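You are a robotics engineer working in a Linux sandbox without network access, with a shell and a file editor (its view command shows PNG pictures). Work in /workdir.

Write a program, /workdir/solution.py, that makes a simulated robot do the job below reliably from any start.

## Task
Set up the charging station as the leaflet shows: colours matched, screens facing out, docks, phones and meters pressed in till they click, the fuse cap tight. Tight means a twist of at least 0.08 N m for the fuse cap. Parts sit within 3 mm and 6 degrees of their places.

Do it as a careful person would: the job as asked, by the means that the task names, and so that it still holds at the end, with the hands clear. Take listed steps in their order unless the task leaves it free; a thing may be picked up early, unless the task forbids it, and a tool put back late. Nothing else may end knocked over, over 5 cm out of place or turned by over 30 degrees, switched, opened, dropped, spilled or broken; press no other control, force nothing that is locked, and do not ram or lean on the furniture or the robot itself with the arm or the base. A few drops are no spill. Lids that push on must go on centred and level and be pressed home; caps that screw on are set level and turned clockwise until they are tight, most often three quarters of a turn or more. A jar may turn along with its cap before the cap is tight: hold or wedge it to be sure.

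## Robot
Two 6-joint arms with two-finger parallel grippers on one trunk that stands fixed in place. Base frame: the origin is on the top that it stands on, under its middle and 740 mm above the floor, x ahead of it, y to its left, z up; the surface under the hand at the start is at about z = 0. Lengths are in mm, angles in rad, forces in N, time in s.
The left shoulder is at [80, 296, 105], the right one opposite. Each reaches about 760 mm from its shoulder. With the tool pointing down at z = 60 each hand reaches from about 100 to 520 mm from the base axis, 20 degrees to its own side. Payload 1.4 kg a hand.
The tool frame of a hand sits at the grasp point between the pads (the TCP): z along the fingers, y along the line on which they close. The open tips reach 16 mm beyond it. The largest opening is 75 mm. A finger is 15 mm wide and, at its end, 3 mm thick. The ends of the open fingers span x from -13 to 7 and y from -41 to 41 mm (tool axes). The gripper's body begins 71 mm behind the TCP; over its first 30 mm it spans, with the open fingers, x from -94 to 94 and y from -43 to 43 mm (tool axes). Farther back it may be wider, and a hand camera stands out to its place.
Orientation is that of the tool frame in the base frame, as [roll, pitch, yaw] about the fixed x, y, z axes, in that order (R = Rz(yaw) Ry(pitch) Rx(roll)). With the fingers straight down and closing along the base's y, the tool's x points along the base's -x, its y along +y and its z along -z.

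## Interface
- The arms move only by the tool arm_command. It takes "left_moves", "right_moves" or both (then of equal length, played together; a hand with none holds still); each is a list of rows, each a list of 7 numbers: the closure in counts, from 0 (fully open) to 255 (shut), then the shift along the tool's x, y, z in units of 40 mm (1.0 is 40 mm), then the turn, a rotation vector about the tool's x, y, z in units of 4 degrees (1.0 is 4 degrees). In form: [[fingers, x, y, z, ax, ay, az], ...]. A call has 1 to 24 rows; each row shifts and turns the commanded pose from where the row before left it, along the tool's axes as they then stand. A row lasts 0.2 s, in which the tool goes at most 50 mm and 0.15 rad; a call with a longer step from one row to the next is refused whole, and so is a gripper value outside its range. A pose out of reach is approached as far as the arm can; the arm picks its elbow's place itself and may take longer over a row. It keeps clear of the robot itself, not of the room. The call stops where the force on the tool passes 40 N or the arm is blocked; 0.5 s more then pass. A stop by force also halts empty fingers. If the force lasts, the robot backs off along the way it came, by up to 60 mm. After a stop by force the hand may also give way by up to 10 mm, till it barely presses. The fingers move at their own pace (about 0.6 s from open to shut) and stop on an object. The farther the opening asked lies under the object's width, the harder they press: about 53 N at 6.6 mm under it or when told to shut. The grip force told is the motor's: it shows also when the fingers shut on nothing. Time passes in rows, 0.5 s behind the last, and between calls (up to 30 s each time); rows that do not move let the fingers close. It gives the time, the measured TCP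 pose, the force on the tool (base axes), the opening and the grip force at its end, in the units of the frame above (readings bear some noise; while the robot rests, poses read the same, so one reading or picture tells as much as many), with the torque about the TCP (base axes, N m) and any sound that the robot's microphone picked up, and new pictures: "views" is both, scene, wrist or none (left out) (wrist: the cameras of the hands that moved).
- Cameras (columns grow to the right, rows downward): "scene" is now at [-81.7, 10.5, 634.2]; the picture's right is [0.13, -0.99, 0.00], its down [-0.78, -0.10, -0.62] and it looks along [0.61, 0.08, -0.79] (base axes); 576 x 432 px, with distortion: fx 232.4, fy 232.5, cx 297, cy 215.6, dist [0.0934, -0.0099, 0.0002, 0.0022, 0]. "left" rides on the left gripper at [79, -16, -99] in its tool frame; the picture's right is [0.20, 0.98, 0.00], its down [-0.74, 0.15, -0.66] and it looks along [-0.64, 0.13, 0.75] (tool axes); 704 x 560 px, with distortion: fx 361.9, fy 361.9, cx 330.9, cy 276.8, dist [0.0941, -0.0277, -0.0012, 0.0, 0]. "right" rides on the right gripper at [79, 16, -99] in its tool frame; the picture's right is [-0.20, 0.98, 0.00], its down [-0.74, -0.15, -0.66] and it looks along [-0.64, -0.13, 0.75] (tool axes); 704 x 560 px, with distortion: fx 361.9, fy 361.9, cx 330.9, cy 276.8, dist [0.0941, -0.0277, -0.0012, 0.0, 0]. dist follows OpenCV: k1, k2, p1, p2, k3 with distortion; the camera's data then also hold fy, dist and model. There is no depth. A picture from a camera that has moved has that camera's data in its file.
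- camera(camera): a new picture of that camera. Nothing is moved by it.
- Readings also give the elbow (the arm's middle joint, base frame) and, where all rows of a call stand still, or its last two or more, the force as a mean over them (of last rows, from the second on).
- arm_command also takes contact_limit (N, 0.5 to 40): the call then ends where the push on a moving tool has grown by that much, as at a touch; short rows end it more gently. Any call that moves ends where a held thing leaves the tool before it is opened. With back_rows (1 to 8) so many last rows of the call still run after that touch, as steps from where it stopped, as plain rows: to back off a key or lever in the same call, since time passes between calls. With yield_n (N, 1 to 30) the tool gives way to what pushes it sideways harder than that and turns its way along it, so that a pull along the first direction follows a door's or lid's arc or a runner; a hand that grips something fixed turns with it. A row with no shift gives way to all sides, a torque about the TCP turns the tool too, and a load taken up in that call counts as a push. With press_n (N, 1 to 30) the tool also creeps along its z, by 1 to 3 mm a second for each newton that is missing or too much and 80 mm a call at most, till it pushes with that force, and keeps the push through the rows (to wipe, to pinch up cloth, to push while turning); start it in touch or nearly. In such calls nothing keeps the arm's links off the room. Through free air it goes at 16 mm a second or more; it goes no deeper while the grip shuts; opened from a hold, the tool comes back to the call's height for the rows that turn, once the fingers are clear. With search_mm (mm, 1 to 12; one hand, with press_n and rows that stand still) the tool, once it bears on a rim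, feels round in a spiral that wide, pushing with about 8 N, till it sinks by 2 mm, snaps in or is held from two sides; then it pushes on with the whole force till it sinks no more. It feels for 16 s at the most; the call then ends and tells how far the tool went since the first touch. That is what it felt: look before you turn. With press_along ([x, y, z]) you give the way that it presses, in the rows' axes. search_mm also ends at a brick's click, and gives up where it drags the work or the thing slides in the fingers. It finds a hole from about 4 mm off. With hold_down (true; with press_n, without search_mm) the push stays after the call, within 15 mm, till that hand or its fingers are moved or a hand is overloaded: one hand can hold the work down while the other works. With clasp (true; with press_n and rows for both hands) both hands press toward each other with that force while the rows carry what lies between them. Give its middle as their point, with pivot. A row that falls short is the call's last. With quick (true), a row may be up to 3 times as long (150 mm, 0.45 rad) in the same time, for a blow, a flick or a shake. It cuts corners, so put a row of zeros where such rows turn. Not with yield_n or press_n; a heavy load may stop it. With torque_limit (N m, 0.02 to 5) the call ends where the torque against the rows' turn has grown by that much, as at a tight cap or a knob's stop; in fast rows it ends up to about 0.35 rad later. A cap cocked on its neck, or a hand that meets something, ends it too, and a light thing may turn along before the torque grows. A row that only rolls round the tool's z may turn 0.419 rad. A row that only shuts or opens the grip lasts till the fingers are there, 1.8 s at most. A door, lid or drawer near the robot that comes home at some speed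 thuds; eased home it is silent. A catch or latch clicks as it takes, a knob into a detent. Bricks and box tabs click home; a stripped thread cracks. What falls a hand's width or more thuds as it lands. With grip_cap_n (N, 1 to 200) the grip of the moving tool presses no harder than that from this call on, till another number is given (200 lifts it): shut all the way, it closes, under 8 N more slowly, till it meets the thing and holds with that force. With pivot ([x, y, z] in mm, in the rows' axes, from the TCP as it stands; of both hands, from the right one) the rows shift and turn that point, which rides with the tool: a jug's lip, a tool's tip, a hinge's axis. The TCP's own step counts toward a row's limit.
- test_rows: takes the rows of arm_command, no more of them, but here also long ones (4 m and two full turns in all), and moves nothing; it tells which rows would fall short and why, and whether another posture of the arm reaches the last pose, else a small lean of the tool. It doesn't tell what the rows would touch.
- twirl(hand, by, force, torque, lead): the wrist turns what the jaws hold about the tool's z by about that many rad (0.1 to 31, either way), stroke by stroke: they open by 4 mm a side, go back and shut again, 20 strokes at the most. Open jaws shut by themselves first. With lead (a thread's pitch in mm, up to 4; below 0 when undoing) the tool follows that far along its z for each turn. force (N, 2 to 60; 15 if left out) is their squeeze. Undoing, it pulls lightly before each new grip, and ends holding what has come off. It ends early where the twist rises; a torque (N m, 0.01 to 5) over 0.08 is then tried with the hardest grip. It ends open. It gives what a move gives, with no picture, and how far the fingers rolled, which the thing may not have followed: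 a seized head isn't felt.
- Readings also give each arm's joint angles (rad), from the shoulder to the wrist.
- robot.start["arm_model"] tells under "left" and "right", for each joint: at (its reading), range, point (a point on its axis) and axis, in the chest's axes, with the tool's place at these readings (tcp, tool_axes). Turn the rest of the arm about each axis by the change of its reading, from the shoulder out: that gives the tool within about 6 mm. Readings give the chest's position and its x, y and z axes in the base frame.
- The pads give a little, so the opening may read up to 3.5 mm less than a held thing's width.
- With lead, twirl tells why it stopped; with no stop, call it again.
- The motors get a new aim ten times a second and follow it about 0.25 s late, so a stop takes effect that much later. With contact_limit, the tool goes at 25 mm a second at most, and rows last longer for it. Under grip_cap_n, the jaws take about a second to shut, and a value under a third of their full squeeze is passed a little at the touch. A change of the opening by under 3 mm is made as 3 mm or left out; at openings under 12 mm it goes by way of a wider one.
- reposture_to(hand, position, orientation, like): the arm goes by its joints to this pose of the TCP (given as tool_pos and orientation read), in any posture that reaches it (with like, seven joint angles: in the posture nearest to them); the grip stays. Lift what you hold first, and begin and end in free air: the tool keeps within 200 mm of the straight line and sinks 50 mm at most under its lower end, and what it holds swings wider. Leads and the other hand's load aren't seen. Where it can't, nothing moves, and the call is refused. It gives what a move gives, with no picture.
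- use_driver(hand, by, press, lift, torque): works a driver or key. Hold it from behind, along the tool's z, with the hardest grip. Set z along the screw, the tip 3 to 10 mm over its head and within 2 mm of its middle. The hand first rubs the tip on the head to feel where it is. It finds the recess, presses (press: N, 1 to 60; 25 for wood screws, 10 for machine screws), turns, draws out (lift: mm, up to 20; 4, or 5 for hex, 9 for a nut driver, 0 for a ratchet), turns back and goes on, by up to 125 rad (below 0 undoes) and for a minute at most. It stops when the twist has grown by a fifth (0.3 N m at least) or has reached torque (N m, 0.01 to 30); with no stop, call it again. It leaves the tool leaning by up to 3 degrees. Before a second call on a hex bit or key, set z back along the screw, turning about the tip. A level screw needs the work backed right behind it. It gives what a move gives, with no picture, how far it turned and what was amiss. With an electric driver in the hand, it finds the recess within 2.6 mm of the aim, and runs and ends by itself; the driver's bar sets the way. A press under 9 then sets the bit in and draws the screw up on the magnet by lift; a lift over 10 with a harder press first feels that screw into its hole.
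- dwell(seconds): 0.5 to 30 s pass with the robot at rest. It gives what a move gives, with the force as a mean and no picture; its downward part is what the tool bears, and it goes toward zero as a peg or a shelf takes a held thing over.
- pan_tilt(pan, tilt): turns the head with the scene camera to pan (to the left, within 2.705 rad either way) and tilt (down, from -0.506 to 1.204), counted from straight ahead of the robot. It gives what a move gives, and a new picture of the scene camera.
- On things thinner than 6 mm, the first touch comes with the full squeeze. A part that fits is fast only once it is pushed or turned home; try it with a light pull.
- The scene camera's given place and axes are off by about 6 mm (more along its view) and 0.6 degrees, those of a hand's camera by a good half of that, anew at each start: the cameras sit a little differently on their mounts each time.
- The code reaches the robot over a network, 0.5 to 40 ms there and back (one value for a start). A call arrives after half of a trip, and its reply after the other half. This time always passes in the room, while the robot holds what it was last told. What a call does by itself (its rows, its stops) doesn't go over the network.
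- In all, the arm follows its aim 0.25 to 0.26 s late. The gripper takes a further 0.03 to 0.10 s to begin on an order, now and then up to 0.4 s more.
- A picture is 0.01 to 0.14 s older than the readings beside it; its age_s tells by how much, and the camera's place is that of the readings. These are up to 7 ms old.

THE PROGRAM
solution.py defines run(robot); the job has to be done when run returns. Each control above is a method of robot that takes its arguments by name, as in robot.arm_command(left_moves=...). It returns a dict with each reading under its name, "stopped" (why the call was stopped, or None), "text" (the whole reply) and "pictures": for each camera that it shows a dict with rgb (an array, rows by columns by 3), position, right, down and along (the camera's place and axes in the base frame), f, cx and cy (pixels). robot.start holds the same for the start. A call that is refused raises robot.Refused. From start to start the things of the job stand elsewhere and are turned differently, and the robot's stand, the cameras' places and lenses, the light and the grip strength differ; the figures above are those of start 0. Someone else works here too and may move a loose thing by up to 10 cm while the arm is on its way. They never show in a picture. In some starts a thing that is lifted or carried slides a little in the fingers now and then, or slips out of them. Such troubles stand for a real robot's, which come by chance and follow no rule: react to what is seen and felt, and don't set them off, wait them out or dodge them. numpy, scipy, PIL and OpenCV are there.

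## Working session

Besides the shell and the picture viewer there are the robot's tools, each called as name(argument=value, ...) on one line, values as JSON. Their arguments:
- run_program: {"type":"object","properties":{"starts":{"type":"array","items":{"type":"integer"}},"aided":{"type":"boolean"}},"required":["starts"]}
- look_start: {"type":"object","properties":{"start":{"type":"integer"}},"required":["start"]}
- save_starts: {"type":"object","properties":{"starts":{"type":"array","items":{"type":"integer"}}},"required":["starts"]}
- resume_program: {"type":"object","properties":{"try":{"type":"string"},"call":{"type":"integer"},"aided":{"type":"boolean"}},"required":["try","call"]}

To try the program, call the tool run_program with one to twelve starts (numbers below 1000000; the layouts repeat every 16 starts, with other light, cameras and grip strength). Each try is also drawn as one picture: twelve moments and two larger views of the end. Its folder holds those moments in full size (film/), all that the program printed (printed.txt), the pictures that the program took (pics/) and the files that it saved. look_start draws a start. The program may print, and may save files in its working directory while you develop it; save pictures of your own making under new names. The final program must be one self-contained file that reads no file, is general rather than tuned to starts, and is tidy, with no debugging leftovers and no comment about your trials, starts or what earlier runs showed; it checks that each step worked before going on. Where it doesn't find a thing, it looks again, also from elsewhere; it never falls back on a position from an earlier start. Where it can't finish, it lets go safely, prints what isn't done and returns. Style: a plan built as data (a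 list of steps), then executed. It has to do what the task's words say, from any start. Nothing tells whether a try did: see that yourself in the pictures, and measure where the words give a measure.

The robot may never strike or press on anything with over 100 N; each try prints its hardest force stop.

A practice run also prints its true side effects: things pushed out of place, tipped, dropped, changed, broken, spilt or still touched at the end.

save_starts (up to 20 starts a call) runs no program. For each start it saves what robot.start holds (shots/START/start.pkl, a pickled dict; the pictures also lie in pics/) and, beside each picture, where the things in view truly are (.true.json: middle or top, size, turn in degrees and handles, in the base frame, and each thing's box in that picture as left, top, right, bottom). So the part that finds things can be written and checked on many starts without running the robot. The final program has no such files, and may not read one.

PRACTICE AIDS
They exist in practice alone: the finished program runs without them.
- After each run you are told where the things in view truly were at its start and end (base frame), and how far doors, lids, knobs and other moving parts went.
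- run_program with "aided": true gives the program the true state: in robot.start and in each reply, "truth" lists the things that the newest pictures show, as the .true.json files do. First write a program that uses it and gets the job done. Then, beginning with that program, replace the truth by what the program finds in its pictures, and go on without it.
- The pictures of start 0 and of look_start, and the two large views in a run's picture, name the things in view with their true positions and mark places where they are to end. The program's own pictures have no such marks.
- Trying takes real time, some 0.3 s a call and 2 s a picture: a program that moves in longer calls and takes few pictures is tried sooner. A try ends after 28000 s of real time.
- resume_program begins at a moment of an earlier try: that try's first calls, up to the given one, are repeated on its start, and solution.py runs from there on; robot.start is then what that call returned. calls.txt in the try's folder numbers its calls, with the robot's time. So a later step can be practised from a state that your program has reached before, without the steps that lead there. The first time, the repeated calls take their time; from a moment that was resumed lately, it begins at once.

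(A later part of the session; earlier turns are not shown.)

run_program(starts=[154,137,145,155,156,157,158,159,160,161,162,163], aided=true)

```text
start 154: the program ran to its end; ended at 1047 s after 610 calls; force stops 0; side effects: none; picture: runs/037_start154/film.png
truly, at the start (base frame, mm): back rest middle [459.0, -368.0, 51.0], turned -58.0 degrees; back rest middle [496.0, -345.0, 51.0], turned -58.0 degrees; back rest middle [534.0, -321.0, 51.0], turned -58.0 degrees; back rest middle [571.0, -298.0, 51.0], turned -58.0 degrees; fuse middle [341.0, -269.0, 24.0], turned -63.0 degrees; red dock middle [264.0, 41.0, 15.0], turned -91.0 degrees; red phone middle [332.0, 294.0, 70.0], turned -98.0 degrees; plug-in meter middle [255.0, -98.0, 41.0], turned -63.0 degrees; yellow dock middle [324.0, 40.0, 15.0], turned -9.0 degrees; yellow phone middle [436.0, 279.0, 70.0], turned -98.0 degrees; plug-in meter middle [276.0, -141.0, 41.0], turned -63.0 degrees; green dock middle [216.0, -357.0, 15.0], turned -101.0 degrees; green phone middle [276.0, 302.0, 70.0], turned -98.0 degrees; plug-in meter middle [298.0, -184.0, 41.0], turned -63.0 degrees; blue dock middle [281.0, 175.0, 15.0], turned -120.0 degrees; blue phone middle [384.0, 287.0, 70.0], turned -98.0 degrees
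truly, at the end (base frame, mm): back rest middle [460.0, 32.0, 59.0], turned -90.0 degrees; back rest middle [460.0, -46.0, 59.0], turned -90.0 degrees; back rest middle [459.0, -124.0, 59.0], turned -90.0 degrees; red dock middle [440.0, 110.0, 41.0], turned -89.0 degrees; red phone middle [450.0, 110.0, 110.0], turned -89.0 degrees; plug-in meter middle [384.0, -124.0, 57.0], turned -90.0 degrees; yellow dock middle [440.0, 32.0, 41.0], turned -90.0 degrees; yellow phone middle [450.0, 32.0, 110.0], turned -90.0 degrees; plug-in meter middle [384.0, -46.0, 57.0], turned -90.0 degrees; green dock middle [440.0, -46.0, 41.0], turned -89.0 degrees; green phone middle [450.0, -46.0, 110.0], turned -90.0 degrees; plug-in meter middle [384.0, 32.0, 57.0], turned -90.0 degrees; blue dock middle [440.0, -124.0, 41.0], turned -89.0 degrees; blue phone middle [450.0, -124.0, 110.0], turned -91.0 degrees; plug-in meter middle [384.0, 110.0, 57.0], turned -90.0 degrees; fuse cap middle [440.0, -188.0, 50.0], turned 33.0 degrees
the green phone: the fingers missed the green phone
the green phone: no grip was found for the green phone
the blue phone: no grip was found for the blue phone
done
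clock 1047 calls 610 cpu 79

start 137: the program ran to its end; ended at 979 s after 572 calls; force stops 0; side effects: none; picture: runs/037_start137/film.png
truly, at the start (base frame, mm): back rest middle [422.0, -314.0, 51.0], turned -88.0 degrees; back rest middle [468.0, -312.0, 51.0], turned -88.0 degrees; back rest middle [512.0, -310.0, 51.0], turned -88.0 degrees; back rest middle [556.0, -309.0, 51.0], turned -88.0 degrees; red dock middle [368.0, 201.0, 15.0], turned -136.0 degrees; red phone middle [377.0, 307.0, 70.0], turned -75.0 degrees; plug-in meter middle [236.0, -129.0, 41.0], turned -74.0 degrees; yellow dock middle [264.0, 167.0, 15.0], turned 27.0 degrees; yellow phone middle [477.0, 334.0, 70.0], turned -75.0 degrees; plug-in meter middle [248.0, -175.0, 41.0], turned -74.0 degrees; green dock middle [89.0, 77.0, 13.0], turned 109.0 degrees; green phone middle [326.0, 293.0, 70.0], turned -75.0 degrees; plug-in meter middle [261.0, -221.0, 41.0], turned -74.0 degrees; blue dock middle [308.0, 42.0, 15.0], turned 159.0 degrees; blue phone middle [427.0, 320.0, 70.0], turned -75.0 degrees; plug-in meter middle [274.0, -268.0, 41.0], turned -74.0 degrees
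truly, at the end (base frame, mm): back rest middle [460.0, -46.0, 59.0], turned -90.0 degrees; back rest middle [461.0, 110.0, 59.0], turned -90.0 degrees; back rest middle [459.0, -124.0, 59.0], turned -90.0 degrees; red dock middle [440.0, 110.0, 41.0], turned -90.0 degrees; red phone middle [450.0, 110.0, 110.0], turned -90.0 degrees; plug-in meter middle [384.0, 110.0, 57.0], turned -89.0 degrees; yellow dock middle [440.0, 32.0, 41.0], turned -90.0 degrees; yellow phone middle [450.0, 32.0, 110.0], turned -90.0 degrees; plug-in meter middle [384.0, 32.0, 57.0], turned -89.0 degrees; green dock middle [440.0, -46.0, 41.0], turned -90.0 degrees; green phone middle [450.0, -46.0, 110.0], turned -90.0 degrees; plug-in meter middle [384.0, -124.0, 57.0], turned -90.0 degrees; blue dock middle [440.0, -124.0, 41.0], turned -91.0 degrees; blue phone middle [450.0, -124.0, 110.0], turned -91.0 degrees; plug-in meter middle [384.0, -46.0, 57.0], turned -90.0 degrees; fuse cap middle [440.0, -188.0, 50.0], turned -6.0 degrees
done
clock 979 calls 572 cpu 72

start 145: the program ran to its end; ended at 984 s after 559 calls; force stops 0; side effects: none; picture: runs/037_start145/film.png
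truly, at the start (base frame, mm): back rest middle [374.0, -277.0, 51.0], turned -103.0 degrees; back rest middle [417.0, -286.0, 51.0], turned -103.0 degrees; back rest middle [460.0, -296.0, 51.0], turned -103.0 degrees; back rest middle [503.0, -306.0, 51.0], turned -103.0 degrees; red dock middle [316.0, 146.0, 15.0], turned -64.0 degrees; red phone middle [418.0, 257.0, 70.0], turned -93.0 degrees; plug-in meter middle [290.0, -149.0, 41.0], turned -86.0 degrees; yellow dock middle [382.0, 362.0, 15.0], turned -93.0 degrees; yellow phone middle [522.0, 252.0, 70.0], turned -93.0 degrees; plug-in meter middle [293.0, -197.0, 41.0], turned -86.0 degrees; green dock middle [128.0, 36.0, 13.0], turned -55.0 degrees; green phone middle [366.0, 260.0, 70.0], turned -93.0 degrees; plug-in meter middle [296.0, -245.0, 41.0], turned -86.0 degrees; blue dock middle [210.0, 80.0, 15.0], turned -118.0 degrees; blue phone middle [470.0, 255.0, 70.0], turned -93.0 degrees; plug-in meter middle [299.0, -293.0, 41.0], turned -86.0 degrees
truly, at the end (base frame, mm): back rest middle [461.0, 110.0, 59.0], turned -90.0 degrees; back rest middle [459.0, 32.0, 59.0], turned -90.0 degrees; back rest middle [461.0, -46.0, 59.0], turned -90.0 degrees; back rest middle [460.0, -124.0, 59.0], turned -90.0 degrees; red dock middle [440.0, 110.0, 41.0], turned -90.0 degrees; red phone middle [450.0, 110.0, 110.0], turned -90.0 degrees; plug-in meter middle [384.0, 110.0, 57.0], turned -90.0 degrees; yellow dock middle [440.0, 32.0, 41.0], turned -91.0 degrees; yellow phone middle [450.0, 32.0, 110.0], turned -90.0 degrees; plug-in meter middle [384.0, 32.0, 57.0], turned -90.0 degrees; green dock middle [440.0, -46.0, 41.0], turned -89.0 degrees; green phone middle [450.0, -46.0,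 110.0], turned -90.0 degrees; plug-in meter middle [384.0, -46.0, 57.0], turned -90.0 degrees; blue dock middle [440.0, -124.0, 41.0], turned -90.0 degrees; blue phone middle [450.0, -124.0, 110.0], turned -90.0 degrees; plug-in meter middle [384.0, -124.0, 57.0], turned -90.0 degrees
the red bay's meter: the fingers missed the meter
done
clock 984 calls 559 cpu 75

start 155: the program ran to its end; ended at 1000 s after 592 calls; force stops 0; side effects: none; picture: runs/037_start155/film.png
truly, at the start (base frame, mm): back rest middle [410.0, -258.0, 51.0], turned -80.0 degrees; back rest middle [453.0, -250.0, 51.0], turned -80.0 degrees; back rest middle [497.0, -242.0, 51.0], turned -80.0 degrees; back rest middle [540.0, -235.0, 51.0], turned -80.0 degrees; red dock middle [379.0, -150.0, 15.0], turned 93.0 degrees; red phone middle [428.0, 400.0, 70.0], turned -86.0 degrees; plug-in meter middle [272.0, -61.0, 41.0], turned -83.0 degrees; yellow dock middle [138.0, 1.0, 13.0], turned -64.0 degrees; yellow phone middle [532.0, 406.0, 70.0], turned -86.0 degrees; plug-in meter middle [277.0, -109.0, 41.0], turned -83.0 degrees; green dock middle [321.0, 225.0, 15.0], turned 175.0 degrees; green phone middle [376.0, 396.0, 70.0], turned -86.0 degrees; plug-in meter middle [283.0, -156.0, 41.0], turned -83.0 degrees; blue dock middle [272.0, 103.0, 15.0], turned 131.0 degrees; blue phone middle [480.0, 403.0, 70.0], turned -86.0 degrees; plug-in meter middle [289.0, -204.0, 41.0], turned -83.0 degrees
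truly, at the end (base frame, mm): back rest middle [460.0, 210.0, 59.0], turned -90.0 degrees; back rest middle [460.0, 132.0, 59.0], turned -90.0 degrees; back rest middle [460.0, 54.0, 59.0], turned -90.0 degrees; back rest middle [460.0, -24.0, 59.0], turned -90.0 degrees; red dock middle [440.0, 210.0, 41.0], turned -90.0 degrees; red phone middle [450.0, 210.0, 110.0], turned -90.0 degrees; plug-in meter middle [384.0, 210.0, 57.0], turned -90.0 degrees; yellow dock middle [440.0, 132.0, 41.0], turned -90.0 degrees; yellow phone middle [450.0, 132.0, 110.0], turned -90.0 degrees; plug-in meter middle [384.0, 132.0, 57.0], turned -90.0 degrees; green dock middle [440.0, 54.0, 41.0], turned -90.0 degrees; green phone middle [450.0, 54.0, 110.0], turned -90.0 degrees; plug-in meter middle [384.0, 54.0, 57.0], turned -89.0 degrees; blue dock middle [440.0, -24.0, 41.0], turned -90.0 degrees; blue phone middle [450.0, -24.0, 110.0], turned -90.0 degrees; plug-in meter middle [384.0, -24.0, 57.0], turned -90.0 degrees
done
clock 1000 calls 592 cpu 72

start 156: the program ran to its end; ended at 1100 s after 634 calls; force stops 0; side effects: none; picture: runs/037_start156/film.png
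truly, at the start (base frame, mm): back rest middle [409.0, -231.0, 51.0], turned -102.0 degrees; back rest middle [452.0, -239.0, 51.0], turned -102.0 degrees; back rest middle [495.0, -248.0, 51.0], turned -102.0 degrees; back rest middle [538.0, -257.0, 51.0], turned -102.0 degrees; red dock middle [509.0, -72.0, 15.0], turned -76.0 degrees; red phone middle [367.0, 367.0, 70.0], turned -83.0 degrees; plug-in meter middle [255.0, 23.0, 41.0], turned -84.0 degrees; yellow dock middle [243.0, 264.0, 15.0], turned 126.0 degrees; yellow phone middle [470.0, 380.0, 70.0], turned -83.0 degrees; plug-in meter middle [261.0, -25.0, 41.0], turned -84.0 degrees; green dock middle [113.0, -2.0, 13.0], turned 135.0 degrees; green phone middle [315.0, 360.0, 70.0], turned -83.0 degrees; plug-in meter middle [266.0, -72.0, 41.0], turned -84.0 degrees; blue dock middle [199.0, 177.0, 14.0], turned 50.0 degrees; blue phone middle [418.0, 373.0, 70.0], turned -83.0 degrees; plug-in meter middle [271.0, -120.0, 41.0], turned -84.0 degrees
truly, at the end (base frame, mm): back rest middle [461.0, 210.0, 59.0], turned -90.0 degrees; back rest middle [460.0, 132.0, 59.0], turned -90.0 degrees; back rest middle [461.0, 54.0, 59.0], turned -90.0 degrees; back rest middle [460.0, -24.0, 59.0], turned -90.0 degrees; red dock middle [440.0, 210.0, 41.0], turned -89.0 degrees; red phone middle [450.0, 210.0, 110.0], turned -90.0 degrees; plug-in meter middle [384.0, 210.0, 57.0], turned -90.0 degrees; yellow dock middle [440.0, 132.0, 41.0], turned -90.0 degrees; yellow phone middle [450.0, 132.0, 110.0], turned -90.0 degrees; plug-in meter middle [384.0, 132.0, 57.0], turned -90.0 degrees; green dock middle [440.0, 54.0, 41.0], turned -90.0 degrees; green phone middle [450.0, 54.0, 110.0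], turned -90.0 degrees; plug-in meter middle [384.0, 54.0, 57.0], turned -90.0 degrees; blue dock middle [440.0, -24.0, 41.0], turned -90.0 degrees; blue phone middle [450.0, -24.0, 110.0], turned -90.0 degrees; plug-in meter middle [384.0, -24.0, 57.0], turned -89.0 degrees
done
clock 1100 calls 634 cpu 92

start 157: the program ran to its end; ended at 977 s after 569 calls; force stops 1, the hardest at 43 N; side effects: none; picture: runs/037_start157/film.png
truly, at the start (base frame, mm): back rest middle [364.0, -305.0, 51.0], turned -127.0 degrees; back rest middle [399.0, -331.0, 51.0], turned -127.0 degrees; back rest middle [434.0, -358.0, 51.0], turned -127.0 degrees; back rest middle [469.0, -384.0, 51.0], turned -127.0 degrees; red dock middle [299.0, 123.0, 15.0], turned 163.0 degrees; red phone middle [464.0, 253.0, 70.0], turned -84.0 degrees; plug-in meter middle [281.0, -100.0, 41.0], turned -97.0 degrees; yellow dock middle [366.0, 370.0, 15.0], turned 7.0 degrees; yellow phone middle [567.0, 265.0, 70.0], turned -84.0 degrees; plug-in meter middle [275.0, -148.0, 41.0], turned -97.0 degrees; green dock middle [171.0, -85.0, 13.0], turned 26.0 degrees; green phone middle [407.0, 247.0, 70.0], turned -84.0 degrees; plug-in meter middle [270.0, -196.0, 41.0], turned -97.0 degrees; blue dock middle [264.0, -41.0, 15.0], turned 29.0 degrees; blue phone middle [515.0, 259.0, 70.0], turned -84.0 degrees; plug-in meter middle [264.0, -243.0, 41.0], turned -97.0 degrees
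truly, at the end (base frame, mm): back rest middle [460.0, 32.0, 59.0], turned -90.0 degrees; back rest middle [460.0, -46.0, 59.0], turned -90.0 degrees; back rest middle [460.0, 110.0, 59.0], turned -90.0 degrees; back rest middle [460.0, -124.0, 59.0], turned -90.0 degrees; red dock middle [440.0, 110.0, 41.0], turned -90.0 degrees; red phone middle [450.0, 110.0, 110.0], turned -90.0 degrees; plug-in meter middle [384.0, 110.0, 57.0], turned -89.0 degrees; yellow dock middle [440.0, 32.0, 41.0], turned -91.0 degrees; yellow phone middle [450.0, 32.0, 110.0], turned -90.0 degrees; plug-in meter middle [384.0, 32.0, 57.0], turned -89.0 degrees; green dock middle [440.0, -46.0, 41.0], turned -89.0 degrees; green phone middle [450.0, -46.0, 110.0], turned -90.0 degrees; plug-in meter middle [384.0, -46.0, 57.0], turned -89.0 degrees; blue dock middle [440.0, -124.0, 41.0], turned -89.0 degrees; blue phone middle [450.0, -124.0, 110.0], turned -90.0 degrees; plug-in meter middle [384.0, -124.0, 57.0], turned -90.0 degrees
the blue phone: the blue phone slid in the fingers
done
clock 977 calls 569 cpu 69

start 158: the program ran to its end; ended at 1028 s after 592 calls; force stops 0; side effects: none; picture: runs/037_start158/film.png
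truly, at the start (base frame, mm): back rest middle [436.0, -155.0, 51.0], turned -64.0 degrees; back rest middle [476.0, -136.0, 51.0], turned -64.0 degrees; back rest middle [515.0, -116.0, 51.0], turned -64.0 degrees; back rest middle [555.0, -97.0, 51.0], turned -64.0 degrees; fuse middle [303.0, -84.0, 24.0], turned -78.0 degrees; red dock middle [308.0, 533.0, 15.0], turned -25.0 degrees; red phone middle [459.0, 454.0, 70.0], turned -84.0 degrees; plug-in meter middle [264.0, 104.0, 41.0], turned -78.0 degrees; yellow dock middle [154.0, 453.0, 13.0], turned 73.0 degrees; yellow phone middle [562.0, 465.0, 70.0], turned -84.0 degrees; plug-in meter middle [274.0, 57.0, 41.0], turned -78.0 degrees; green dock middle [191.0, 24.0, 13.0], turned -52.0 degrees; green phone middle [407.0, 449.0, 70.0], turned -84.0 degrees; plug-in meter middle [284.0, 10.0, 41.0], turned -78.0 degrees; blue dock middle [256.0, 260.0, 15.0], turned -56.0 degrees; blue phone middle [510.0, 460.0, 70.0], turned -84.0 degrees
truly, at the end (base frame, mm): back rest middle [460.0, 310.0, 59.0], turned -90.0 degrees; back rest middle [461.0, 232.0, 59.0], turned -90.0 degrees; back rest middle [461.0, 154.0, 59.0], turned -90.0 degrees; back rest middle [459.0, 76.0, 59.0], turned -90.0 degrees; red dock middle [440.0, 310.0, 41.0], turned -90.0 degrees; red phone middle [450.0, 310.0, 110.0], turned -90.0 degrees; plug-in meter middle [384.0, 310.0, 57.0], turned -90.0 degrees; yellow dock middle [440.0, 232.0, 41.0], turned -90.0 degrees; yellow phone middle [450.0, 232.0, 110.0], turned -90.0 degrees; plug-in meter middle [384.0, 232.0, 57.0], turned -90.0 degrees; green dock middle [440.0, 154.0, 41.0], turned -90.0 degrees; green phone middle [450.0, 154.0, 110.0], turned -90.0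 degrees; plug-in meter middle [384.0, 154.0, 57.0], turned -90.0 degrees; blue dock middle [440.0, 76.0, 41.0], turned -90.0 degrees; blue phone middle [450.0, 76.0, 110.0], turned -90.0 degrees; plug-in meter middle [384.0, 76.0, 57.0], turned -90.0 degrees
the yellow dock: the yellow dock slipped out of the hand
LOST yellow dock [257. 321.  42.] #321
done
clock 1028 calls 592 cpu 78

start 159: the program ran to its end; ended at 1155 s after 683 calls; force stops 0; side effects: none; picture: runs/037_start159/film.png
truly, at the start (base frame, mm): back rest middle [325.0, -81.0, 51.0], turned -88.0 degrees; back rest middle [369.0, -79.0, 51.0], turned -88.0 degrees; back rest middle [413.0, -78.0, 51.0], turned -88.0 degrees; back rest middle [457.0, -77.0, 51.0], turned -88.0 degrees; red dock middle [231.0, 134.0, 15.0], turned -59.0 degrees; red phone middle [322.0, 431.0, 70.0], turned -89.0 degrees; plug-in meter middle [207.0, 66.0, 41.0], turned -87.0 degrees; yellow dock middle [250.0, 279.0, 15.0], turned 12.0 degrees; yellow phone middle [426.0, 433.0, 70.0], turned -89.0 degrees; plug-in meter middle [209.0, 18.0, 41.0], turned -87.0 degrees; green dock middle [184.0, 297.0, 15.0], turned -28.0 degrees; green phone middle [270.0, 430.0, 70.0], turned -89.0 degrees; plug-in meter middle [212.0, -30.0, 41.0], turned -87.0 degrees; blue dock middle [318.0, 578.0, 14.0], turned 94.0 degrees; blue phone middle [374.0, 432.0, 70.0], turned -89.0 degrees; plug-in meter middle [214.0, -78.0, 41.0], turned -87.0 degrees
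truly, at the end (base frame, mm): back rest middle [411.0, 310.0, 59.0], turned -90.0 degrees; back rest middle [410.0, 232.0, 59.0], turned -91.0 degrees; back rest middle [411.0, 154.0, 59.0], turned -90.0 degrees; back rest middle [410.0, 76.0, 59.0], turned -90.0 degrees; red dock middle [390.0, 310.0, 41.0], turned -90.0 degrees; red phone middle [400.0, 310.0, 110.0], turned -90.0 degrees; plug-in meter middle [334.0, 154.0, 57.0], turned -89.0 degrees; yellow dock middle [390.0, 232.0, 41.0], turned -90.0 degrees; yellow phone middle [400.0, 232.0, 110.0], turned -90.0 degrees; plug-in meter middle [334.0, 76.0, 57.0], turned -89.0 degrees; green dock middle [390.0, 154.0, 41.0], turned -90.0 degrees; green phone middle [400.0, 154.0, 110.0], turned -90.0 degrees; plug-in meter middle [334.0, 232.0, 57.0], turned -90.0 degrees; blue dock middle [390.0, 76.0, 41.0], turned -90.0 degrees; blue phone middle [400.0, 76.0, 110.0], turned -90.0 degrees; plug-in meter middle [334.0, 310.0, 57.0], turned -90.0 degrees
done
clock 1155 calls 683 cpu 80

start 160: the program ran to its end; ended at 969 s after 570 calls; force stops 0; side effects: none; picture: runs/037_start160/film.png
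truly, at the start (base frame, mm): back rest middle [362.0, -293.0, 51.0], turned -93.0 degrees; back rest middle [406.0, -296.0, 51.0], turned -93.0 degrees; back rest middle [450.0, -298.0, 51.0], turned -93.0 degrees; back rest middle [493.0, -300.0, 51.0], turned -93.0 degrees; red dock middle [384.0, -199.0, 15.0], turned -26.0 degrees; red phone middle [417.0, 358.0, 70.0], turned -116.0 degrees; plug-in meter middle [265.0, 40.0, 41.0], turned -94.0 degrees; yellow dock middle [280.0, 263.0, 15.0], turned 63.0 degrees; yellow phone middle [511.0, 312.0, 70.0], turned -116.0 degrees; plug-in meter middle [261.0, -8.0, 41.0], turned -94.0 degrees; green dock middle [298.0, 149.0, 15.0], turned -87.0 degrees; green phone middle [371.0, 381.0, 70.0], turned -116.0 degrees; plug-in meter middle [258.0, -56.0, 41.0], turned -94.0 degrees; blue dock middle [200.0, 181.0, 14.0], turned 139.0 degrees; blue phone middle [464.0, 335.0, 70.0], turned -116.0 degrees; plug-in meter middle [254.0, -104.0, 41.0], turned -94.0 degrees
truly, at the end (base frame, mm): back rest middle [460.0, 160.0, 59.0], turned -90.0 degrees; back rest middle [460.0, 82.0, 59.0], turned -90.0 degrees; back rest middle [461.0, 4.0, 59.0], turned -90.0 degrees; back rest middle [461.0, -74.0, 59.0], turned -90.0 degrees; red dock middle [440.0, 160.0, 41.0], turned -90.0 degrees; red phone middle [450.0, 160.0, 110.0], turned -90.0 degrees; plug-in meter middle [384.0, -74.0, 57.0], turned -90.0 degrees; yellow dock middle [440.0, 82.0, 41.0], turned -90.0 degrees; yellow phone middle [450.0, 82.0, 110.0], turned -90.0 degrees; plug-in meter middle [384.0, 4.0, 57.0], turned -90.0 degrees; green dock middle [440.0, 4.0, 41.0], turned -90.0 degrees; green phone middle [450.0, 4.0, 110.0], turned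 -90.0 degrees; plug-in meter middle [384.0, 160.0, 57.0], turned -90.0 degrees; blue dock middle [440.0, -74.0, 41.0], turned -90.0 degrees; blue phone middle [450.0, -74.0, 110.0], turned -90.0 degrees; plug-in meter middle [384.0, 82.0, 57.0], turned -91.0 degrees
done
clock 969 calls 570 cpu 68

start 161: the program ran to its end; ended at 938 s after 549 calls; force stops 0; side effects: none; picture: runs/037_start161/film.png
truly, at the start (base frame, mm): back rest middle [374.0, -277.0, 51.0], turned -103.0 degrees; back rest middle [417.0, -286.0, 51.0], turned -103.0 degrees; back rest middle [460.0, -296.0, 51.0], turned -103.0 degrees; back rest middle [503.0, -306.0, 51.0], turned -103.0 degrees; red dock middle [316.0, 146.0, 15.0], turned -64.0 degrees; red phone middle [418.0, 257.0, 70.0], turned -93.0 degrees; plug-in meter middle [290.0, -149.0, 41.0], turned -86.0 degrees; yellow dock middle [382.0, 362.0, 15.0], turned -93.0 degrees; yellow phone middle [522.0, 252.0, 70.0], turned -93.0 degrees; plug-in meter middle [293.0, -197.0, 41.0], turned -86.0 degrees; green dock middle [128.0, 36.0, 13.0], turned -55.0 degrees; green phone middle [366.0, 260.0, 70.0], turned -93.0 degrees; plug-in meter middle [296.0, -245.0, 41.0], turned -86.0 degrees; blue dock middle [210.0, 80.0, 15.0], turned -118.0 degrees; blue phone middle [470.0, 255.0, 70.0], turned -93.0 degrees; plug-in meter middle [299.0, -293.0, 41.0], turned -86.0 degrees
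truly, at the end (base frame, mm): back rest middle [459.0, 110.0, 59.0], turned -90.0 degrees; back rest middle [460.0, -46.0, 59.0], turned -90.0 degrees; back rest middle [460.0, -124.0, 59.0], turned -90.0 degrees; red dock middle [440.0, 110.0, 41.0], turned -90.0 degrees; red phone middle [450.0, 110.0, 110.0], turned -90.0 degrees; plug-in meter middle [384.0, 110.0, 57.0], turned -89.0 degrees; yellow dock middle [440.0, 32.0, 41.0], turned -90.0 degrees; yellow phone middle [450.0, 32.0, 110.0], turned -90.0 degrees; plug-in meter middle [384.0, -46.0, 57.0], turned -89.0 degrees; green dock middle [440.0, -46.0, 41.0], turned -90.0 degrees; green phone middle [450.0, -46.0, 110.0], turned -90.0 degrees; plug-in meter middle [384.0, -124.0, 57.0], turned -90.0 degrees; blue dock middle [440.0, -124.0, 41.0], turned -90.0 degrees; blue phone middle [450.0, -124.0, 110.0], turned -90.0 degrees; plug-in meter middle [384.0, 32.0, 57.0], turned -89.0 degrees; fuse cap middle [440.0, -188.0, 50.0], turned 146.0 degrees
done
clock 938 calls 549 cpu 73

start 162: the program ran to its end; ended at 1104 s after 645 calls; force stops 0; side effects: none; picture: runs/037_start162/film.png
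truly, at the start (base frame, mm): back rest middle [341.0, -222.0, 51.0], turned -105.0 degrees; back rest middle [384.0, -233.0, 51.0], turned -105.0 degrees; back rest middle [426.0, -244.0, 51.0], turned -105.0 degrees; back rest middle [469.0, -255.0, 51.0], turned -105.0 degrees; red dock middle [275.0, -136.0, 15.0], turned -139.0 degrees; red phone middle [432.0, 392.0, 70.0], turned -78.0 degrees; plug-in meter middle [167.0, -33.0, 41.0], turned -77.0 degrees; yellow dock middle [317.0, 302.0, 15.0], turned -75.0 degrees; yellow phone middle [533.0, 414.0, 70.0], turned -78.0 degrees; plug-in meter middle [178.0, -80.0, 41.0], turned -77.0 degrees; green dock middle [159.0, 158.0, 15.0], turned -7.0 degrees; green phone middle [381.0, 381.0, 70.0], turned -78.0 degrees; plug-in meter middle [189.0, -126.0, 41.0], turned -77.0 degrees; blue dock middle [99.0, 143.0, 13.0], turned 158.0 degrees; blue phone middle [482.0, 403.0, 70.0], turned -78.0 degrees; plug-in meter middle [200.0, -173.0, 41.0], turned -77.0 degrees
truly, at the end (base frame, mm): back rest middle [410.0, -24.0, 59.0], turned -90.0 degrees; red dock middle [390.0, 210.0, 41.0], turned -90.0 degrees; red phone middle [400.0, 210.0, 110.0], turned -90.0 degrees; plug-in meter middle [334.0, -24.0, 57.0], turned -89.0 degrees; yellow dock middle [390.0, 132.0, 41.0], turned -90.0 degrees; yellow phone middle [400.0, 132.0, 110.0], turned -90.0 degrees; plug-in meter middle [334.0, 210.0, 57.0], turned -90.0 degrees; green dock middle [390.0, 54.0, 41.0], turned -90.0 degrees; green phone middle [400.0, 54.0, 110.0], turned -90.0 degrees; plug-in meter middle [334.0, 132.0, 57.0], turned -89.0 degrees; blue dock middle [390.0, -24.0, 41.0], turned -89.0 degrees; blue phone middle [400.0, -24.0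, 110.0], turned -89.0 degrees; plug-in meter middle [334.0, 54.0, 57.0], turned -89.0 degrees; fuse cap middle [390.0, -88.0, 50.0], turned 39.0 degrees; meter holder middle [189.0, -126.0, 11.0], turned -77.0 degrees; back rest holder middle [405.0, -239.0, 14.0], turned -105.0 degrees
done
clock 1104 calls 645 cpu 82

start 163: the program ran to its end; ended at 1122 s after 667 calls; force stops 0; side effects: none; picture: runs/037_start163/film.png
truly, at the start (base frame, mm): back rest middle [375.0, -260.0, 51.0], turned -91.0 degrees; back rest middle [419.0, -261.0, 51.0], turned -91.0 degrees; back rest middle [463.0, -262.0, 51.0], turned -91.0 degrees; back rest middle [507.0, -262.0, 51.0], turned -91.0 degrees; red dock middle [200.0, 158.0, 14.0], turned -149.0 degrees; red phone middle [322.0, 382.0, 70.0], turned -73.0 degrees; plug-in meter middle [282.0, 2.0, 41.0], turned -81.0 degrees; yellow dock middle [212.0, 5.0, 15.0], turned 89.0 degrees; yellow phone middle [422.0, 414.0, 70.0], turned -73.0 degrees; plug-in meter middle [290.0, -45.0, 41.0], turned -81.0 degrees; green dock middle [511.0, 110.0, 15.0], turned 2.0 degrees; green phone middle [273.0, 367.0, 70.0], turned -73.0 degrees; plug-in meter middle [298.0, -93.0, 41.0], turned -81.0 degrees; blue dock middle [296.0, 140.0, 15.0], turned 0.0 degrees; blue phone middle [372.0, 398.0, 70.0], turned -73.0 degrees; plug-in meter middle [306.0, -140.0, 41.0], turned -81.0 degrees
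truly, at the end (base frame, mm): back rest middle [460.0, 210.0, 59.0], turned -90.0 degrees; back rest middle [459.0, 132.0, 59.0], turned -90.0 degrees; back rest middle [459.0, 54.0, 59.0], turned -90.0 degrees; back rest middle [460.0, -24.0, 59.0], turned -90.0 degrees; red dock middle [440.0, 210.0, 41.0], turned -90.0 degrees; red phone middle [450.0, 210.0, 110.0], turned -90.0 degrees; plug-in meter middle [384.0, 210.0, 57.0], turned -90.0 degrees; yellow dock middle [440.0, 132.0, 41.0], turned -90.0 degrees; yellow phone middle [450.0, 132.0, 110.0], turned -90.0 degrees; plug-in meter middle [384.0, 132.0, 57.0], turned -90.0 degrees; green dock middle [440.0, 54.0, 41.0], turned -90.0 degrees; green phone middle [450.0, 54.0, 110.0], turned -90.0 degrees; plug-in meter middle [384.0, 54.0, 57.0], turned -90.0 degrees; blue dock middle [440.0, -24.0, 41.0], turned -90.0 degrees; blue phone middle [450.0, -24.0, 110.0], turned -90.0 degrees; plug-in meter middle [384.0, -24.0, 57.0], turned -90.0 degrees
the yellow dock: the yellow dock slipped out of the hand
LOST yellow dock [247.  55.  54.] #357
done
clock 1122 calls 667 cpu 80
```

```bash
cd /workdir; cp -r src src_037; for d in runs/037_*; do echo $(basename $d) $(grep -h STROKE $d/log.txt | tail -4| sed 's/.*STROKE (\(np.float64(\)\?\(-\?[0-9]*\)\(\.[0-9e-]*)\)\?, \([TF]\).*/\2\4/' ) "| lowerings" $(grep -c " lower " $d/log.txt); done | cut -c1-100; python /tmp/sf.py | grep 037_ | cut -c1-150; grep -n -B14 -A8 "passed its limit" runs/037_start157/log.txt | cut -c1-170;  grep -n -B12 -A14 "TROUBLE the red bay" runs/037_start145/log.txt | cut -c1-170
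```

```text
037_start137 139F 139F 82T 2T | lowerings 22
037_start145 139F 139F 89T 1T | lowerings 19
037_start154 139F 139F 87T 0T | lowerings 22
037_start155 139F 139F 75T 2T | lowerings 21
037_start156 139F 139F 76T 0T | lowerings 26
037_start157 73T 23T 24T 1T | lowerings 19
037_start158 129F 129F 26T 12T | lowerings 20
037_start159 139F 139F 51T 10T | lowerings 26
037_start160 139F 139F 99T 0T | lowerings 21
037_start161 139F 139F 83T 1T | lowerings 19
037_start162 139F 140F 72T 0T | lowerings 25
037_start163 139F 139F 83T 0T | lowerings 25
399- 460.1 #250     wiggle 4.0 [ 1.84  2.2  -3.45] F [0.3 0.2 1.7] 
400- 460.1 #250    held True 74 0.74 [ 0.32 -0.03 -2.48 -0.37 -0.51 -0.23]
401- 460.1 #250    fit station ok 574 0.94 [ 1.41  1.17 -0.05  0.09 -0.05  0.2 ]
402- 460.1 #250   miss [ 1.73  0.46  2.59  1.08 -0.42  0.41] depth 8.5 F [0.3 0.2 1.7]
403- 461.4 #251     move l 0.1 err [ 1.14 -0.97  2.58] dq [ 3. -1. -7.  4.  6.  2.] lag [ -9. -19.  22. -18. -17. -13.] 
404- 462.5 #252     press 6 [ 0.27 -0.6   0.89] F [-0.1  0.3  7.4] 
405- 463.7 #253     press 10 [-0.43 -0.12 -0.18] F [ 0.8 -0.7 14.2] 
406- 464.8 #254     press 14 [-2.17  0.98 -1.97] F [-0.4  0.4 18.5] 
407- 465.9 #255     press 18 [-4.45  2.64 -5.31] F [-1.5 -0.4 23.2] 
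408- 467.1 #256     press 22 [-5.24  3.44 -8.24] F [ 0.  -1.3 26.1] 
409- 468.2 #257     press 26 [-5.35  4.15 -8.76] F [ 0.7 -1.8 30.6] 
410- 469.3 #258     press 30 [-5.72  5.03 -9.43] F [ 1.  -1.  35.2] 
411- 470.5 #259    TEXT arm_command stopped in row 3 (left hand): the arm was blocked; the commanded pose is now the measured one ['stopped in row 3 (left hand): the arm 
412- 470.5 #259     press 34 [-0.84  0.71 -1.17] F [-1.2 -1.   5. ] stopped in row 3 (left hand): the arm was blocked; the commanded pose is now the measured one
413: 472.5 #260    TEXT arm_command stopped in row 8 (left hand): the force on the tool passed its limit at 43 N (the readings are from after the stop); the commanded pos
414: 472.5 #260     press 38 [-2.12  1.26 -3.77] F [ 0.  -1.8  0. ] stopped in row 8 (left hand): the force on the tool passed its limit at 43 N (the readings are from af
415- 474.5 #261    TEXT arm_command stopped in row 8 (left hand): the arm was blocked; the commanded pose is now the measured one ['stopped in row 8 (left hand): the arm 
416- 474.5 #261     press 33.5 [ 0.17  0.38 -1.28] F [-1.   0.4  3.1] stopped in row 8 (left hand): the arm was blocked; the commanded pose is now the measured one
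417- 474.5 #261    held True 96 0.76 [-0.79 -0.3  -2.76  0.25  1.34 -0.3 ]
418- 474.5 #261    fit station ok 498 0.91 [ 0.    0.36 -1.16  0.02  0.26  0.16]
419- 474.5 #261   miss [ 0.83  0.01 -0.08 -0.21 -1.5  -0.04] depth 8.5 F [-1.   0.4  3.1]
420- 476.2 #263     fingers 51.1 51.0 0.1
421- 478.1 #264     move l 0.17 err [ 0.89 -0.02  0.2 ] dq [-3. -1.  1. -4. -4.  3.] lag [  9. -18. -17.  18.  15.   7.] 
422- 478.1 #264    fit station ok 507 0.96 [-0.63 -1.18  0.79 -0.09 -0.15 -0.18]
846- 818.8 #447    fit station ok 510 0.97 [-1.94 -1.79  0.2  -0.41 -0.2   0.03]
847- 818.8 #447    fit meter rack ok 35 1.00 [-0.71  1.05  0.59  0.04 -0.08  0.06]
848- 818.8 #447    fit meter ok 274 0.81 [-0.66 -0.11  1.79  0.27  1.06 -0.78]
849- 818.8 #447    fit meter ok 207 0.87 [-0.55 -1.55  1.32  0.68  0.12 -1.28]
850- 818.8 #447    fit meter ok 308 0.85 [-0.89 -0.6   2.09  4.23 -1.66  0.66]
851- 820.6 #448     move l 0.3 err [ 0.06 -0.28  0.81] dq [-1. -3.  3. -3. -2. -1.] lag [  7.  29. -17.  15.  14.  12.] 
852- 822.1 #449     move l 0.13 err [0.23 0.76 3.28] dq [-1. -8.  1.  3. -1. -1.] lag [  2. -19.  13. -14.  13.  -0.] 
853- 822.1 #449    fit station ok 305 0.94 [ 0.69  1.27  0.11  0.08 -0.07  0.22]
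854- 822.1 #449    fit meter ok 335 0.85 [-0.36 -0.68  0.03 -0.04  1.03  0.13]
855- 823.5 #450     move l 0.2 err [-0.13  2.65 -5.27] dq [-0.  6.  8.  1.  4. -0.] lag [ -6.  20.   6. -12. -16.   0.] 
856- 824.6 #451     move l 0.2 err [ 0.9  -2.76  5.79] dq [ -1.  -3. -17.   4.  -3.   1.] lag [  0. -24.   2.  -3.  -9.  -1.] 
857- 826.1 #453     fingers 44 44.5 0.1
858: 826.1 #453 TROUBLE the red bay's meter: the fingers missed the meter
859- 828.3 #454     move l 0.25 err [0.06 0.07 1.13] dq [ 0. -8. 12. -9.  0. -1.] lag [  0.  35. -26.  21.  -1.   3.] 
860- 834.0 #456     move l 1.0 err [-0.41 -0.15  3.03] dq [  6.   1. -13.   5.   8.   4.] lag [-12.  -5.  26. -19. -19. -15.] 
861- 837.6 #458     move r 1.0 err [-0.28  0.2  -1.43] dq [-1. -2.  8. -7. -2.  2.] lag [ 7. 15.  7. -5. 13.  8.] 
862- 837.6 #458    fit station ok 327 0.98 [ 0.19 -0.44  1.    0.03 -0.12  0.09]
863- 837.6 #458    fit meter rack ok 64 0.98 [ 1.74 -1.03 -0.83 -0.06 -0.03  0.07]
864- 837.6 #458    fit meter ok 188 0.96 [-0.18 -0.35  0.55 -0.11 -1.05  0.58]
865- 837.6 #458    fit meter ok 185 0.91 [ 0.6  -0.11  0.04  0.11 -0.61  0.84]
866- 837.6 #458    fit meter ok 26 1.00 [ 0.   -0.81  0.57  0.74  0.14 -0.82]
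867- 837.6 #458    fit meter ok 191 0.99 [ 0.38 -0.46 -0.51 -0.01 -0.18  0.86]
868- 837.6 #458 ROUTE meter [ 292.15 -145.38   11.06] 4 [('right', 't40 z48 w24', array([382.2 , 115.08]))]
869- 841.6 #460     move r 1.0 err [-0.66  0.82 -0.75] dq [-0.  4. -2.  3. -6. -0.] lag [  6. -13.  17. -16.  18.  11.] 
870- 841.6 #460    fit station ok 386 0.98 [ 0.6   0.08  1.24  0.17 -0.27 -0.16]
871- 841.6 #460    fit meter rack ok 46 1.00 [ 1.34 -0.36 -1.24 -0.09  1.15  0.08]
872- 841.6 #460    fit meter ok 255 0.95 [ 0.27 -0.79  0.03  0.09  0.25 -0.71]
```

```bash
cd /workdir && sed -n 378,470p runs/037_start157/log.txt | grep -v "fit station" | cut -c1-190; grep -n "heard" runs/037_start157/log.txt | cut -c1-120
```

```text
 448.4 #243     move l 0.7 err [ 1.1  -0.96  0.71] dq [ 2.  4. -8.  3.  4.  6.] lag [  4.  14.  -8. -17.   7.   5.] 
 448.4 #243    held True 130 0.75 [ 0.06  0.19  0.36  0.45 -0.83  0.02]
 448.4 #243   miss [-14.37   0.77  52.08   0.34  -0.94   0.34] depth 8.5 F [-2.2  2.  -1.2]
 451.1 #245     move l 0.2 err [-0.59 -0.88 -0.56] dq [ 2.  1.  1. -1. -0. -1.] lag [ -8.  19.  14. -12. -11.  -9.] 
 452.2 #246     move l 0.1 err [-1.11 -0.55 -0.53] dq [ 2. -1.  3. -0. -0. -1.] lag [ -9.  20.  12. -13.  -0.   0.] 
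 452.2 #246    held True 158 0.69 [-0.49 -0.15  0.52 -0.   -3.23 -0.04]
 452.2 #246   miss [-1.65 -0.12 15.47  0.08 -2.26 -0.24] depth 8.5 F [-0.3 -1.1  1.7]
 453.9 #247     move l 0.1 err [-0.32 -1.23 -0.14] dq [ 3.  0.  1. -2.  2.  2.] lag [ -9.  20. -16.  15. -13.   8.] 
 453.9 #247    held True 161 0.72 [ 0.21  0.19 -0.02  0.15 -1.72  0.5 ]
 453.9 #247   miss [-0.37 -1.13 15.12  0.03 -1.01  0.24] depth 8.5 F [-2.9  1.  -1.2]
 453.9 #247       sight [17. -3.  6.] [-0.34 -1.13  6.62]
 455.1 #248       sight [18.  1.  1.] [ 1.12 -0.93  7.36]
 455.1 #248       sight [30. -2.  1.] [ 1.12 -0.93 12.36]
 456.6 #249     lower [ 0.4  -0.25 -2.57] F [-1.   0.2  0.7]
 456.6 #249    held True 104 0.83 [-0.38 -0.11 -2.62 -0.31  1.09 -0.11]
 456.6 #249   miss [ 0.91  0.08  6.37  0.84 -0.42  0.44] depth 8.5 F [-1.   0.2  0.7]
 460.1 #250     wiggle 4.0 [ 1.84  2.2  -3.45] F [0.3 0.2 1.7] 
 460.1 #250    held True 74 0.74 [ 0.32 -0.03 -2.48 -0.37 -0.51 -0.23]
 460.1 #250   miss [ 1.73  0.46  2.59  1.08 -0.42  0.41] depth 8.5 F [0.3 0.2 1.7]
 461.4 #251     move l 0.1 err [ 1.14 -0.97  2.58] dq [ 3. -1. -7.  4.  6.  2.] lag [ -9. -19.  22. -18. -17. -13.] 
 462.5 #252     press 6 [ 0.27 -0.6   0.89] F [-0.1  0.3  7.4] 
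 463.7 #253     press 10 [-0.43 -0.12 -0.18] F [ 0.8 -0.7 14.2] 
 464.8 #254     press 14 [-2.17  0.98 -1.97] F [-0.4  0.4 18.5] 
 465.9 #255     press 18 [-4.45  2.64 -5.31] F [-1.5 -0.4 23.2] 
 467.1 #256     press 22 [-5.24  3.44 -8.24] F [ 0.  -1.3 26.1] 
 468.2 #257     press 26 [-5.35  4.15 -8.76] F [ 0.7 -1.8 30.6] 
 469.3 #258     press 30 [-5.72  5.03 -9.43] F [ 1.  -1.  35.2] 
 470.5 #259    TEXT arm_command stopped in row 3 (left hand): the arm was blocked; the commanded pose is now the measured one ['stopped in row 3 (left hand): the arm was blocked; the command
 470.5 #259     press 34 [-0.84  0.71 -1.17] F [-1.2 -1.   5. ] stopped in row 3 (left hand): the arm was blocked; the commanded pose is now the measured one
 472.5 #260    TEXT arm_command stopped in row 8 (left hand): the force on the tool passed its limit at 43 N (the readings are from after the stop); the commanded pose is now the measured on
 472.5 #260     press 38 [-2.12  1.26 -3.77] F [ 0.  -1.8  0. ] stopped in row 8 (left hand): the force on the tool passed its limit at 43 N (the readings are from after the stop); the comma
 474.5 #261    TEXT arm_command stopped in row 8 (left hand): the arm was blocked; the commanded pose is now the measured one ['stopped in row 8 (left hand): the arm was blocked; the command
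 474.5 #261     press 33.5 [ 0.17  0.38 -1.28] F [-1.   0.4  3.1] stopped in row 8 (left hand): the arm was blocked; the commanded pose is now the measured one
 474.5 #261    held True 96 0.76 [-0.79 -0.3  -2.76  0.25  1.34 -0.3 ]
 474.5 #261   miss [ 0.83  0.01 -0.08 -0.21 -1.5  -0.04] depth 8.5 F [-1.   0.4  3.1]
 476.2 #263     fingers 51.1 51.0 0.1
 478.1 #264     move l 0.17 err [ 0.89 -0.02  0.2 ] dq [-3. -1.  1. -4. -4.  3.] lag [  9. -18. -17.  18.  15.   7.] 
 478.1 #264    fit red dock ok 81 0.83 [ 1.25  0.11 -0.27  0.01  0.03 -0.07]
 478.1 #264 STEP the yellow dock
 482.5 #266     move l 1.0 err [ 0.61 -1.13 -3.17] dq [ 3. 10.  2. -4. -2.  2.] lag [ -9.   5.  12.  15.  -9. -13.] 
 482.5 #266    fit yellow dock ok 106 0.87 [-0.02 -0.11 -0.13 -0.03  0.28 -0.15]
 482.5 #266 ROUTE yellow dock [379.92 373.04   0.28] 97 [('left', 't32 z25 w28', array([309.44, 105.63])), ('left', 't32 z25 w40', array([450.15,  34.84]))]
 488.4 #268     move l 1.0 err [-0.36 -0.92  0.11] dq [ 5. -3.  2.  1.  4. -1.] lag [-11. -11.  13. -14. -15.  -9.] 
 488.4 #268    fit yellow dock ok 145 0.79 [-1.33  0.84 -0.02  0.58  0.31 -0.33]
 489.8 #269     move l 0.3 err [ 0.09 -0.15  1.47] dq [ 2. -5. -1.  2.  3.  0.] lag [ -8.  19.  15. -16. -14.   0.] 
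 491.0 #270     move l 0.13 err [ 0.51 -0.08  1.2 ] dq [ 1. -2. -3.  2.  1. -0.] lag [ -7.  16.  17. -16. -12.   0.] 
 491.0 #270    fit yellow dock ok 155 0.77 [ 0.05 -0.24  0.77  0.93 -0.12  0.17]
 492.3 #271     move l 0.2 err [0.63 0.59 0.92] dq [ 0. -2. -1. -1.  2. -1.] lag [ -1.  16.  15. -12.   9.  -0.] 
 493.6 #272     fingers 0 27.2 57.2
 494.7 #273     move l 0.15 err [-0.11 -0.02 -0.45] dq [-0. -3.  6. -7. -0. -0.] lag [  0. -11. -21.  20.   0.   0.] 
 494.7 #273    held True 120 0.81 [-3.08 -0.18  0.24  0.29  0.99 -0.15]
 496.0 #274     move l 0.25 err [-0.3  -0.06 -1.22] dq [-0.  2.  3. -3. -0. -0.] lag [ -0. -16. -18.  16.  -0.  -0.] 
 502.2 #276     move l 0.7 err [-3.25  3.25 -1.1 ] dq [-1. -2.  2. 15.  5. -1.] lag [  7.  16. -17.  -3. -16. -10.] 
 502.2 #276    held True 120 0.82 [-0.43 -0.05  0.13 -0.26 -0.03 -0.22]
 502.2 #276   miss [-2.92  2.44 21.4   0.49  0.55  0.02] depth 0.0 F [-2.5  1.5  0. ]
 503.7 #277     move l 0.2 err [-0.52  0.78  0.01] dq [-1. -1.  0.  3.  1.  2.] lag [  2.  15.  14. -16. -12.   9.] 
 503.7 #277       sight [ 38. -17.  -2.] [-0.55  0.76 10.03]
 505.2 #278     lower [-1.94  1.61  0.55] F [-3.   1.3  3.9]
 506.9 #280     fingers 39.2 39.1 0.0
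 508.7 #281     move l 0.17 err [ 0.28 -0.4  -0.34] dq [-0.  2.  0. -3. -2. -0.] lag [  1. -16. -15.  15.   2.   0.] 
 508.7 #281    fit yellow dock ok 153 0.89 [-1.95  0.83 -0.27 -0.4   0.31  0.18]
 508.7 #281 ROUTE yellow dock [308.28 106.06   1.07] 0 [('left', 't32 z25 w40', array([451.28,  33.6 ]))]
 513.9 #283     move l 1.0 err [0.84 0.43 0.57] dq [-5. -3.  1. -4. -4. -5.] lag [ 11. -10.  13.  -9.  16.  15.] 
 513.9 #283    fit yellow dock ok 152 0.88 [ 0.13  1.69  0.26  0.31 -0.03  0.48]
 515.4 #284     move l 0.3 err [0.07 0.42 0.7 ] dq [-3. -2. -1.  3. -4. -3.] lag [  9.  16.  15. -16.  15.  13.] 
 516.5 #285     move l 0.13 err [ 0.77 -0.06  0.82] dq [-2. -2. -0. -1. -1.  0.] lag [  8.  16.  14. -11.  12.  10.] 
 516.5 #285    fit yellow dock ok 157 0.88 [ 0.43  0.68  0.12  0.24 -0.09  0.74]
 517.8 #286     move l 0.2 err [ 1.05 -0.81  0.79] dq [-4. -1. -2. -3. -6. -2.] lag [ 10.  14.  16. -10.  17.  13.] 
 518.8 #287     move l 0.2 err [-0.14  1.24 -0.77] dq [-1. -1.  4. -2.  3.  2.] lag [ 7.  0. 10. 15.  9.  9.] 
 520.2 #288     fingers 0 39.1 57.1
 521.3 #289     move l 0.15 err [ 0.11 -0.29 -0.72] dq [-0.  1.  3. -5. -1. -0.] lag [  0. -14. -17.  17.   2.  -0.] 
 521.3 #289    held True 157 0.76 [-0.92 -0.26  1.6  -1.02 -0.94 -1.45]
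 524.9 #291     move l 0.7 err [-0.56 -0.54 -0.1 ] dq [ 1.  1. -2.  2. -1. -3.] lag [ -7.  21. -14.  11. -10.  -7.] 
 524.9 #291    held True 157 0.82 [-0.48  0.04  0.09  0.1   0.98  0.37]
 524.9 #291   miss [-12.41  -0.02  44.82   0.11   0.52  -0.26] depth 8.5 F [-2.6  2.4 -0.7]
 527.4 #293     move l 0.2 err [-0.71  0.12  0.44] dq [ 1. -1. -1.  3.  1. -3.] lag [ -7.  24.  16. -17.  -1.  -7.] 
 528.7 #294     move l 0.1 err [-1.11  0.63 -1.31] dq [ 0. -1.  6. -1.  1.  3.] lag [ -6.  24.   9. -12.   0.   8.] 
 528.7 #294    held True 159 0.84 [-1.12 -0.41  0.22 -0.77  0.23 -0.24]
413: 472.5 #260    TEXT arm_command stopped in row 8 (left hand): the force on the tool passed its limit at 43 N (the re
488: 541.5 #303    TEXT arm_command None ['heard: snap']
549: 601.9 #338    TEXT arm_command None ['heard: snap']
601: 650.9 #369    TEXT arm_command None ['heard: snap']
663: 690.2 #391    TEXT arm_command None ['heard: snap']
727: 726.0 #412    TEXT arm_command None ['heard: snap']
795: 780.9 #442    TEXT arm_command None ['heard: snap']
868: 826.3 #467    TEXT arm_command None ['heard: snap']
922: 860.9 #487    TEXT arm_command None ['heard: snap']
979: 902.9 #515    TEXT arm_command None ['heard: snap']
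1025: 934.8 #538    TEXT arm_command None ['heard: snap']
1070: 966.1 #561    TEXT arm_command None ['heard: snap']
```

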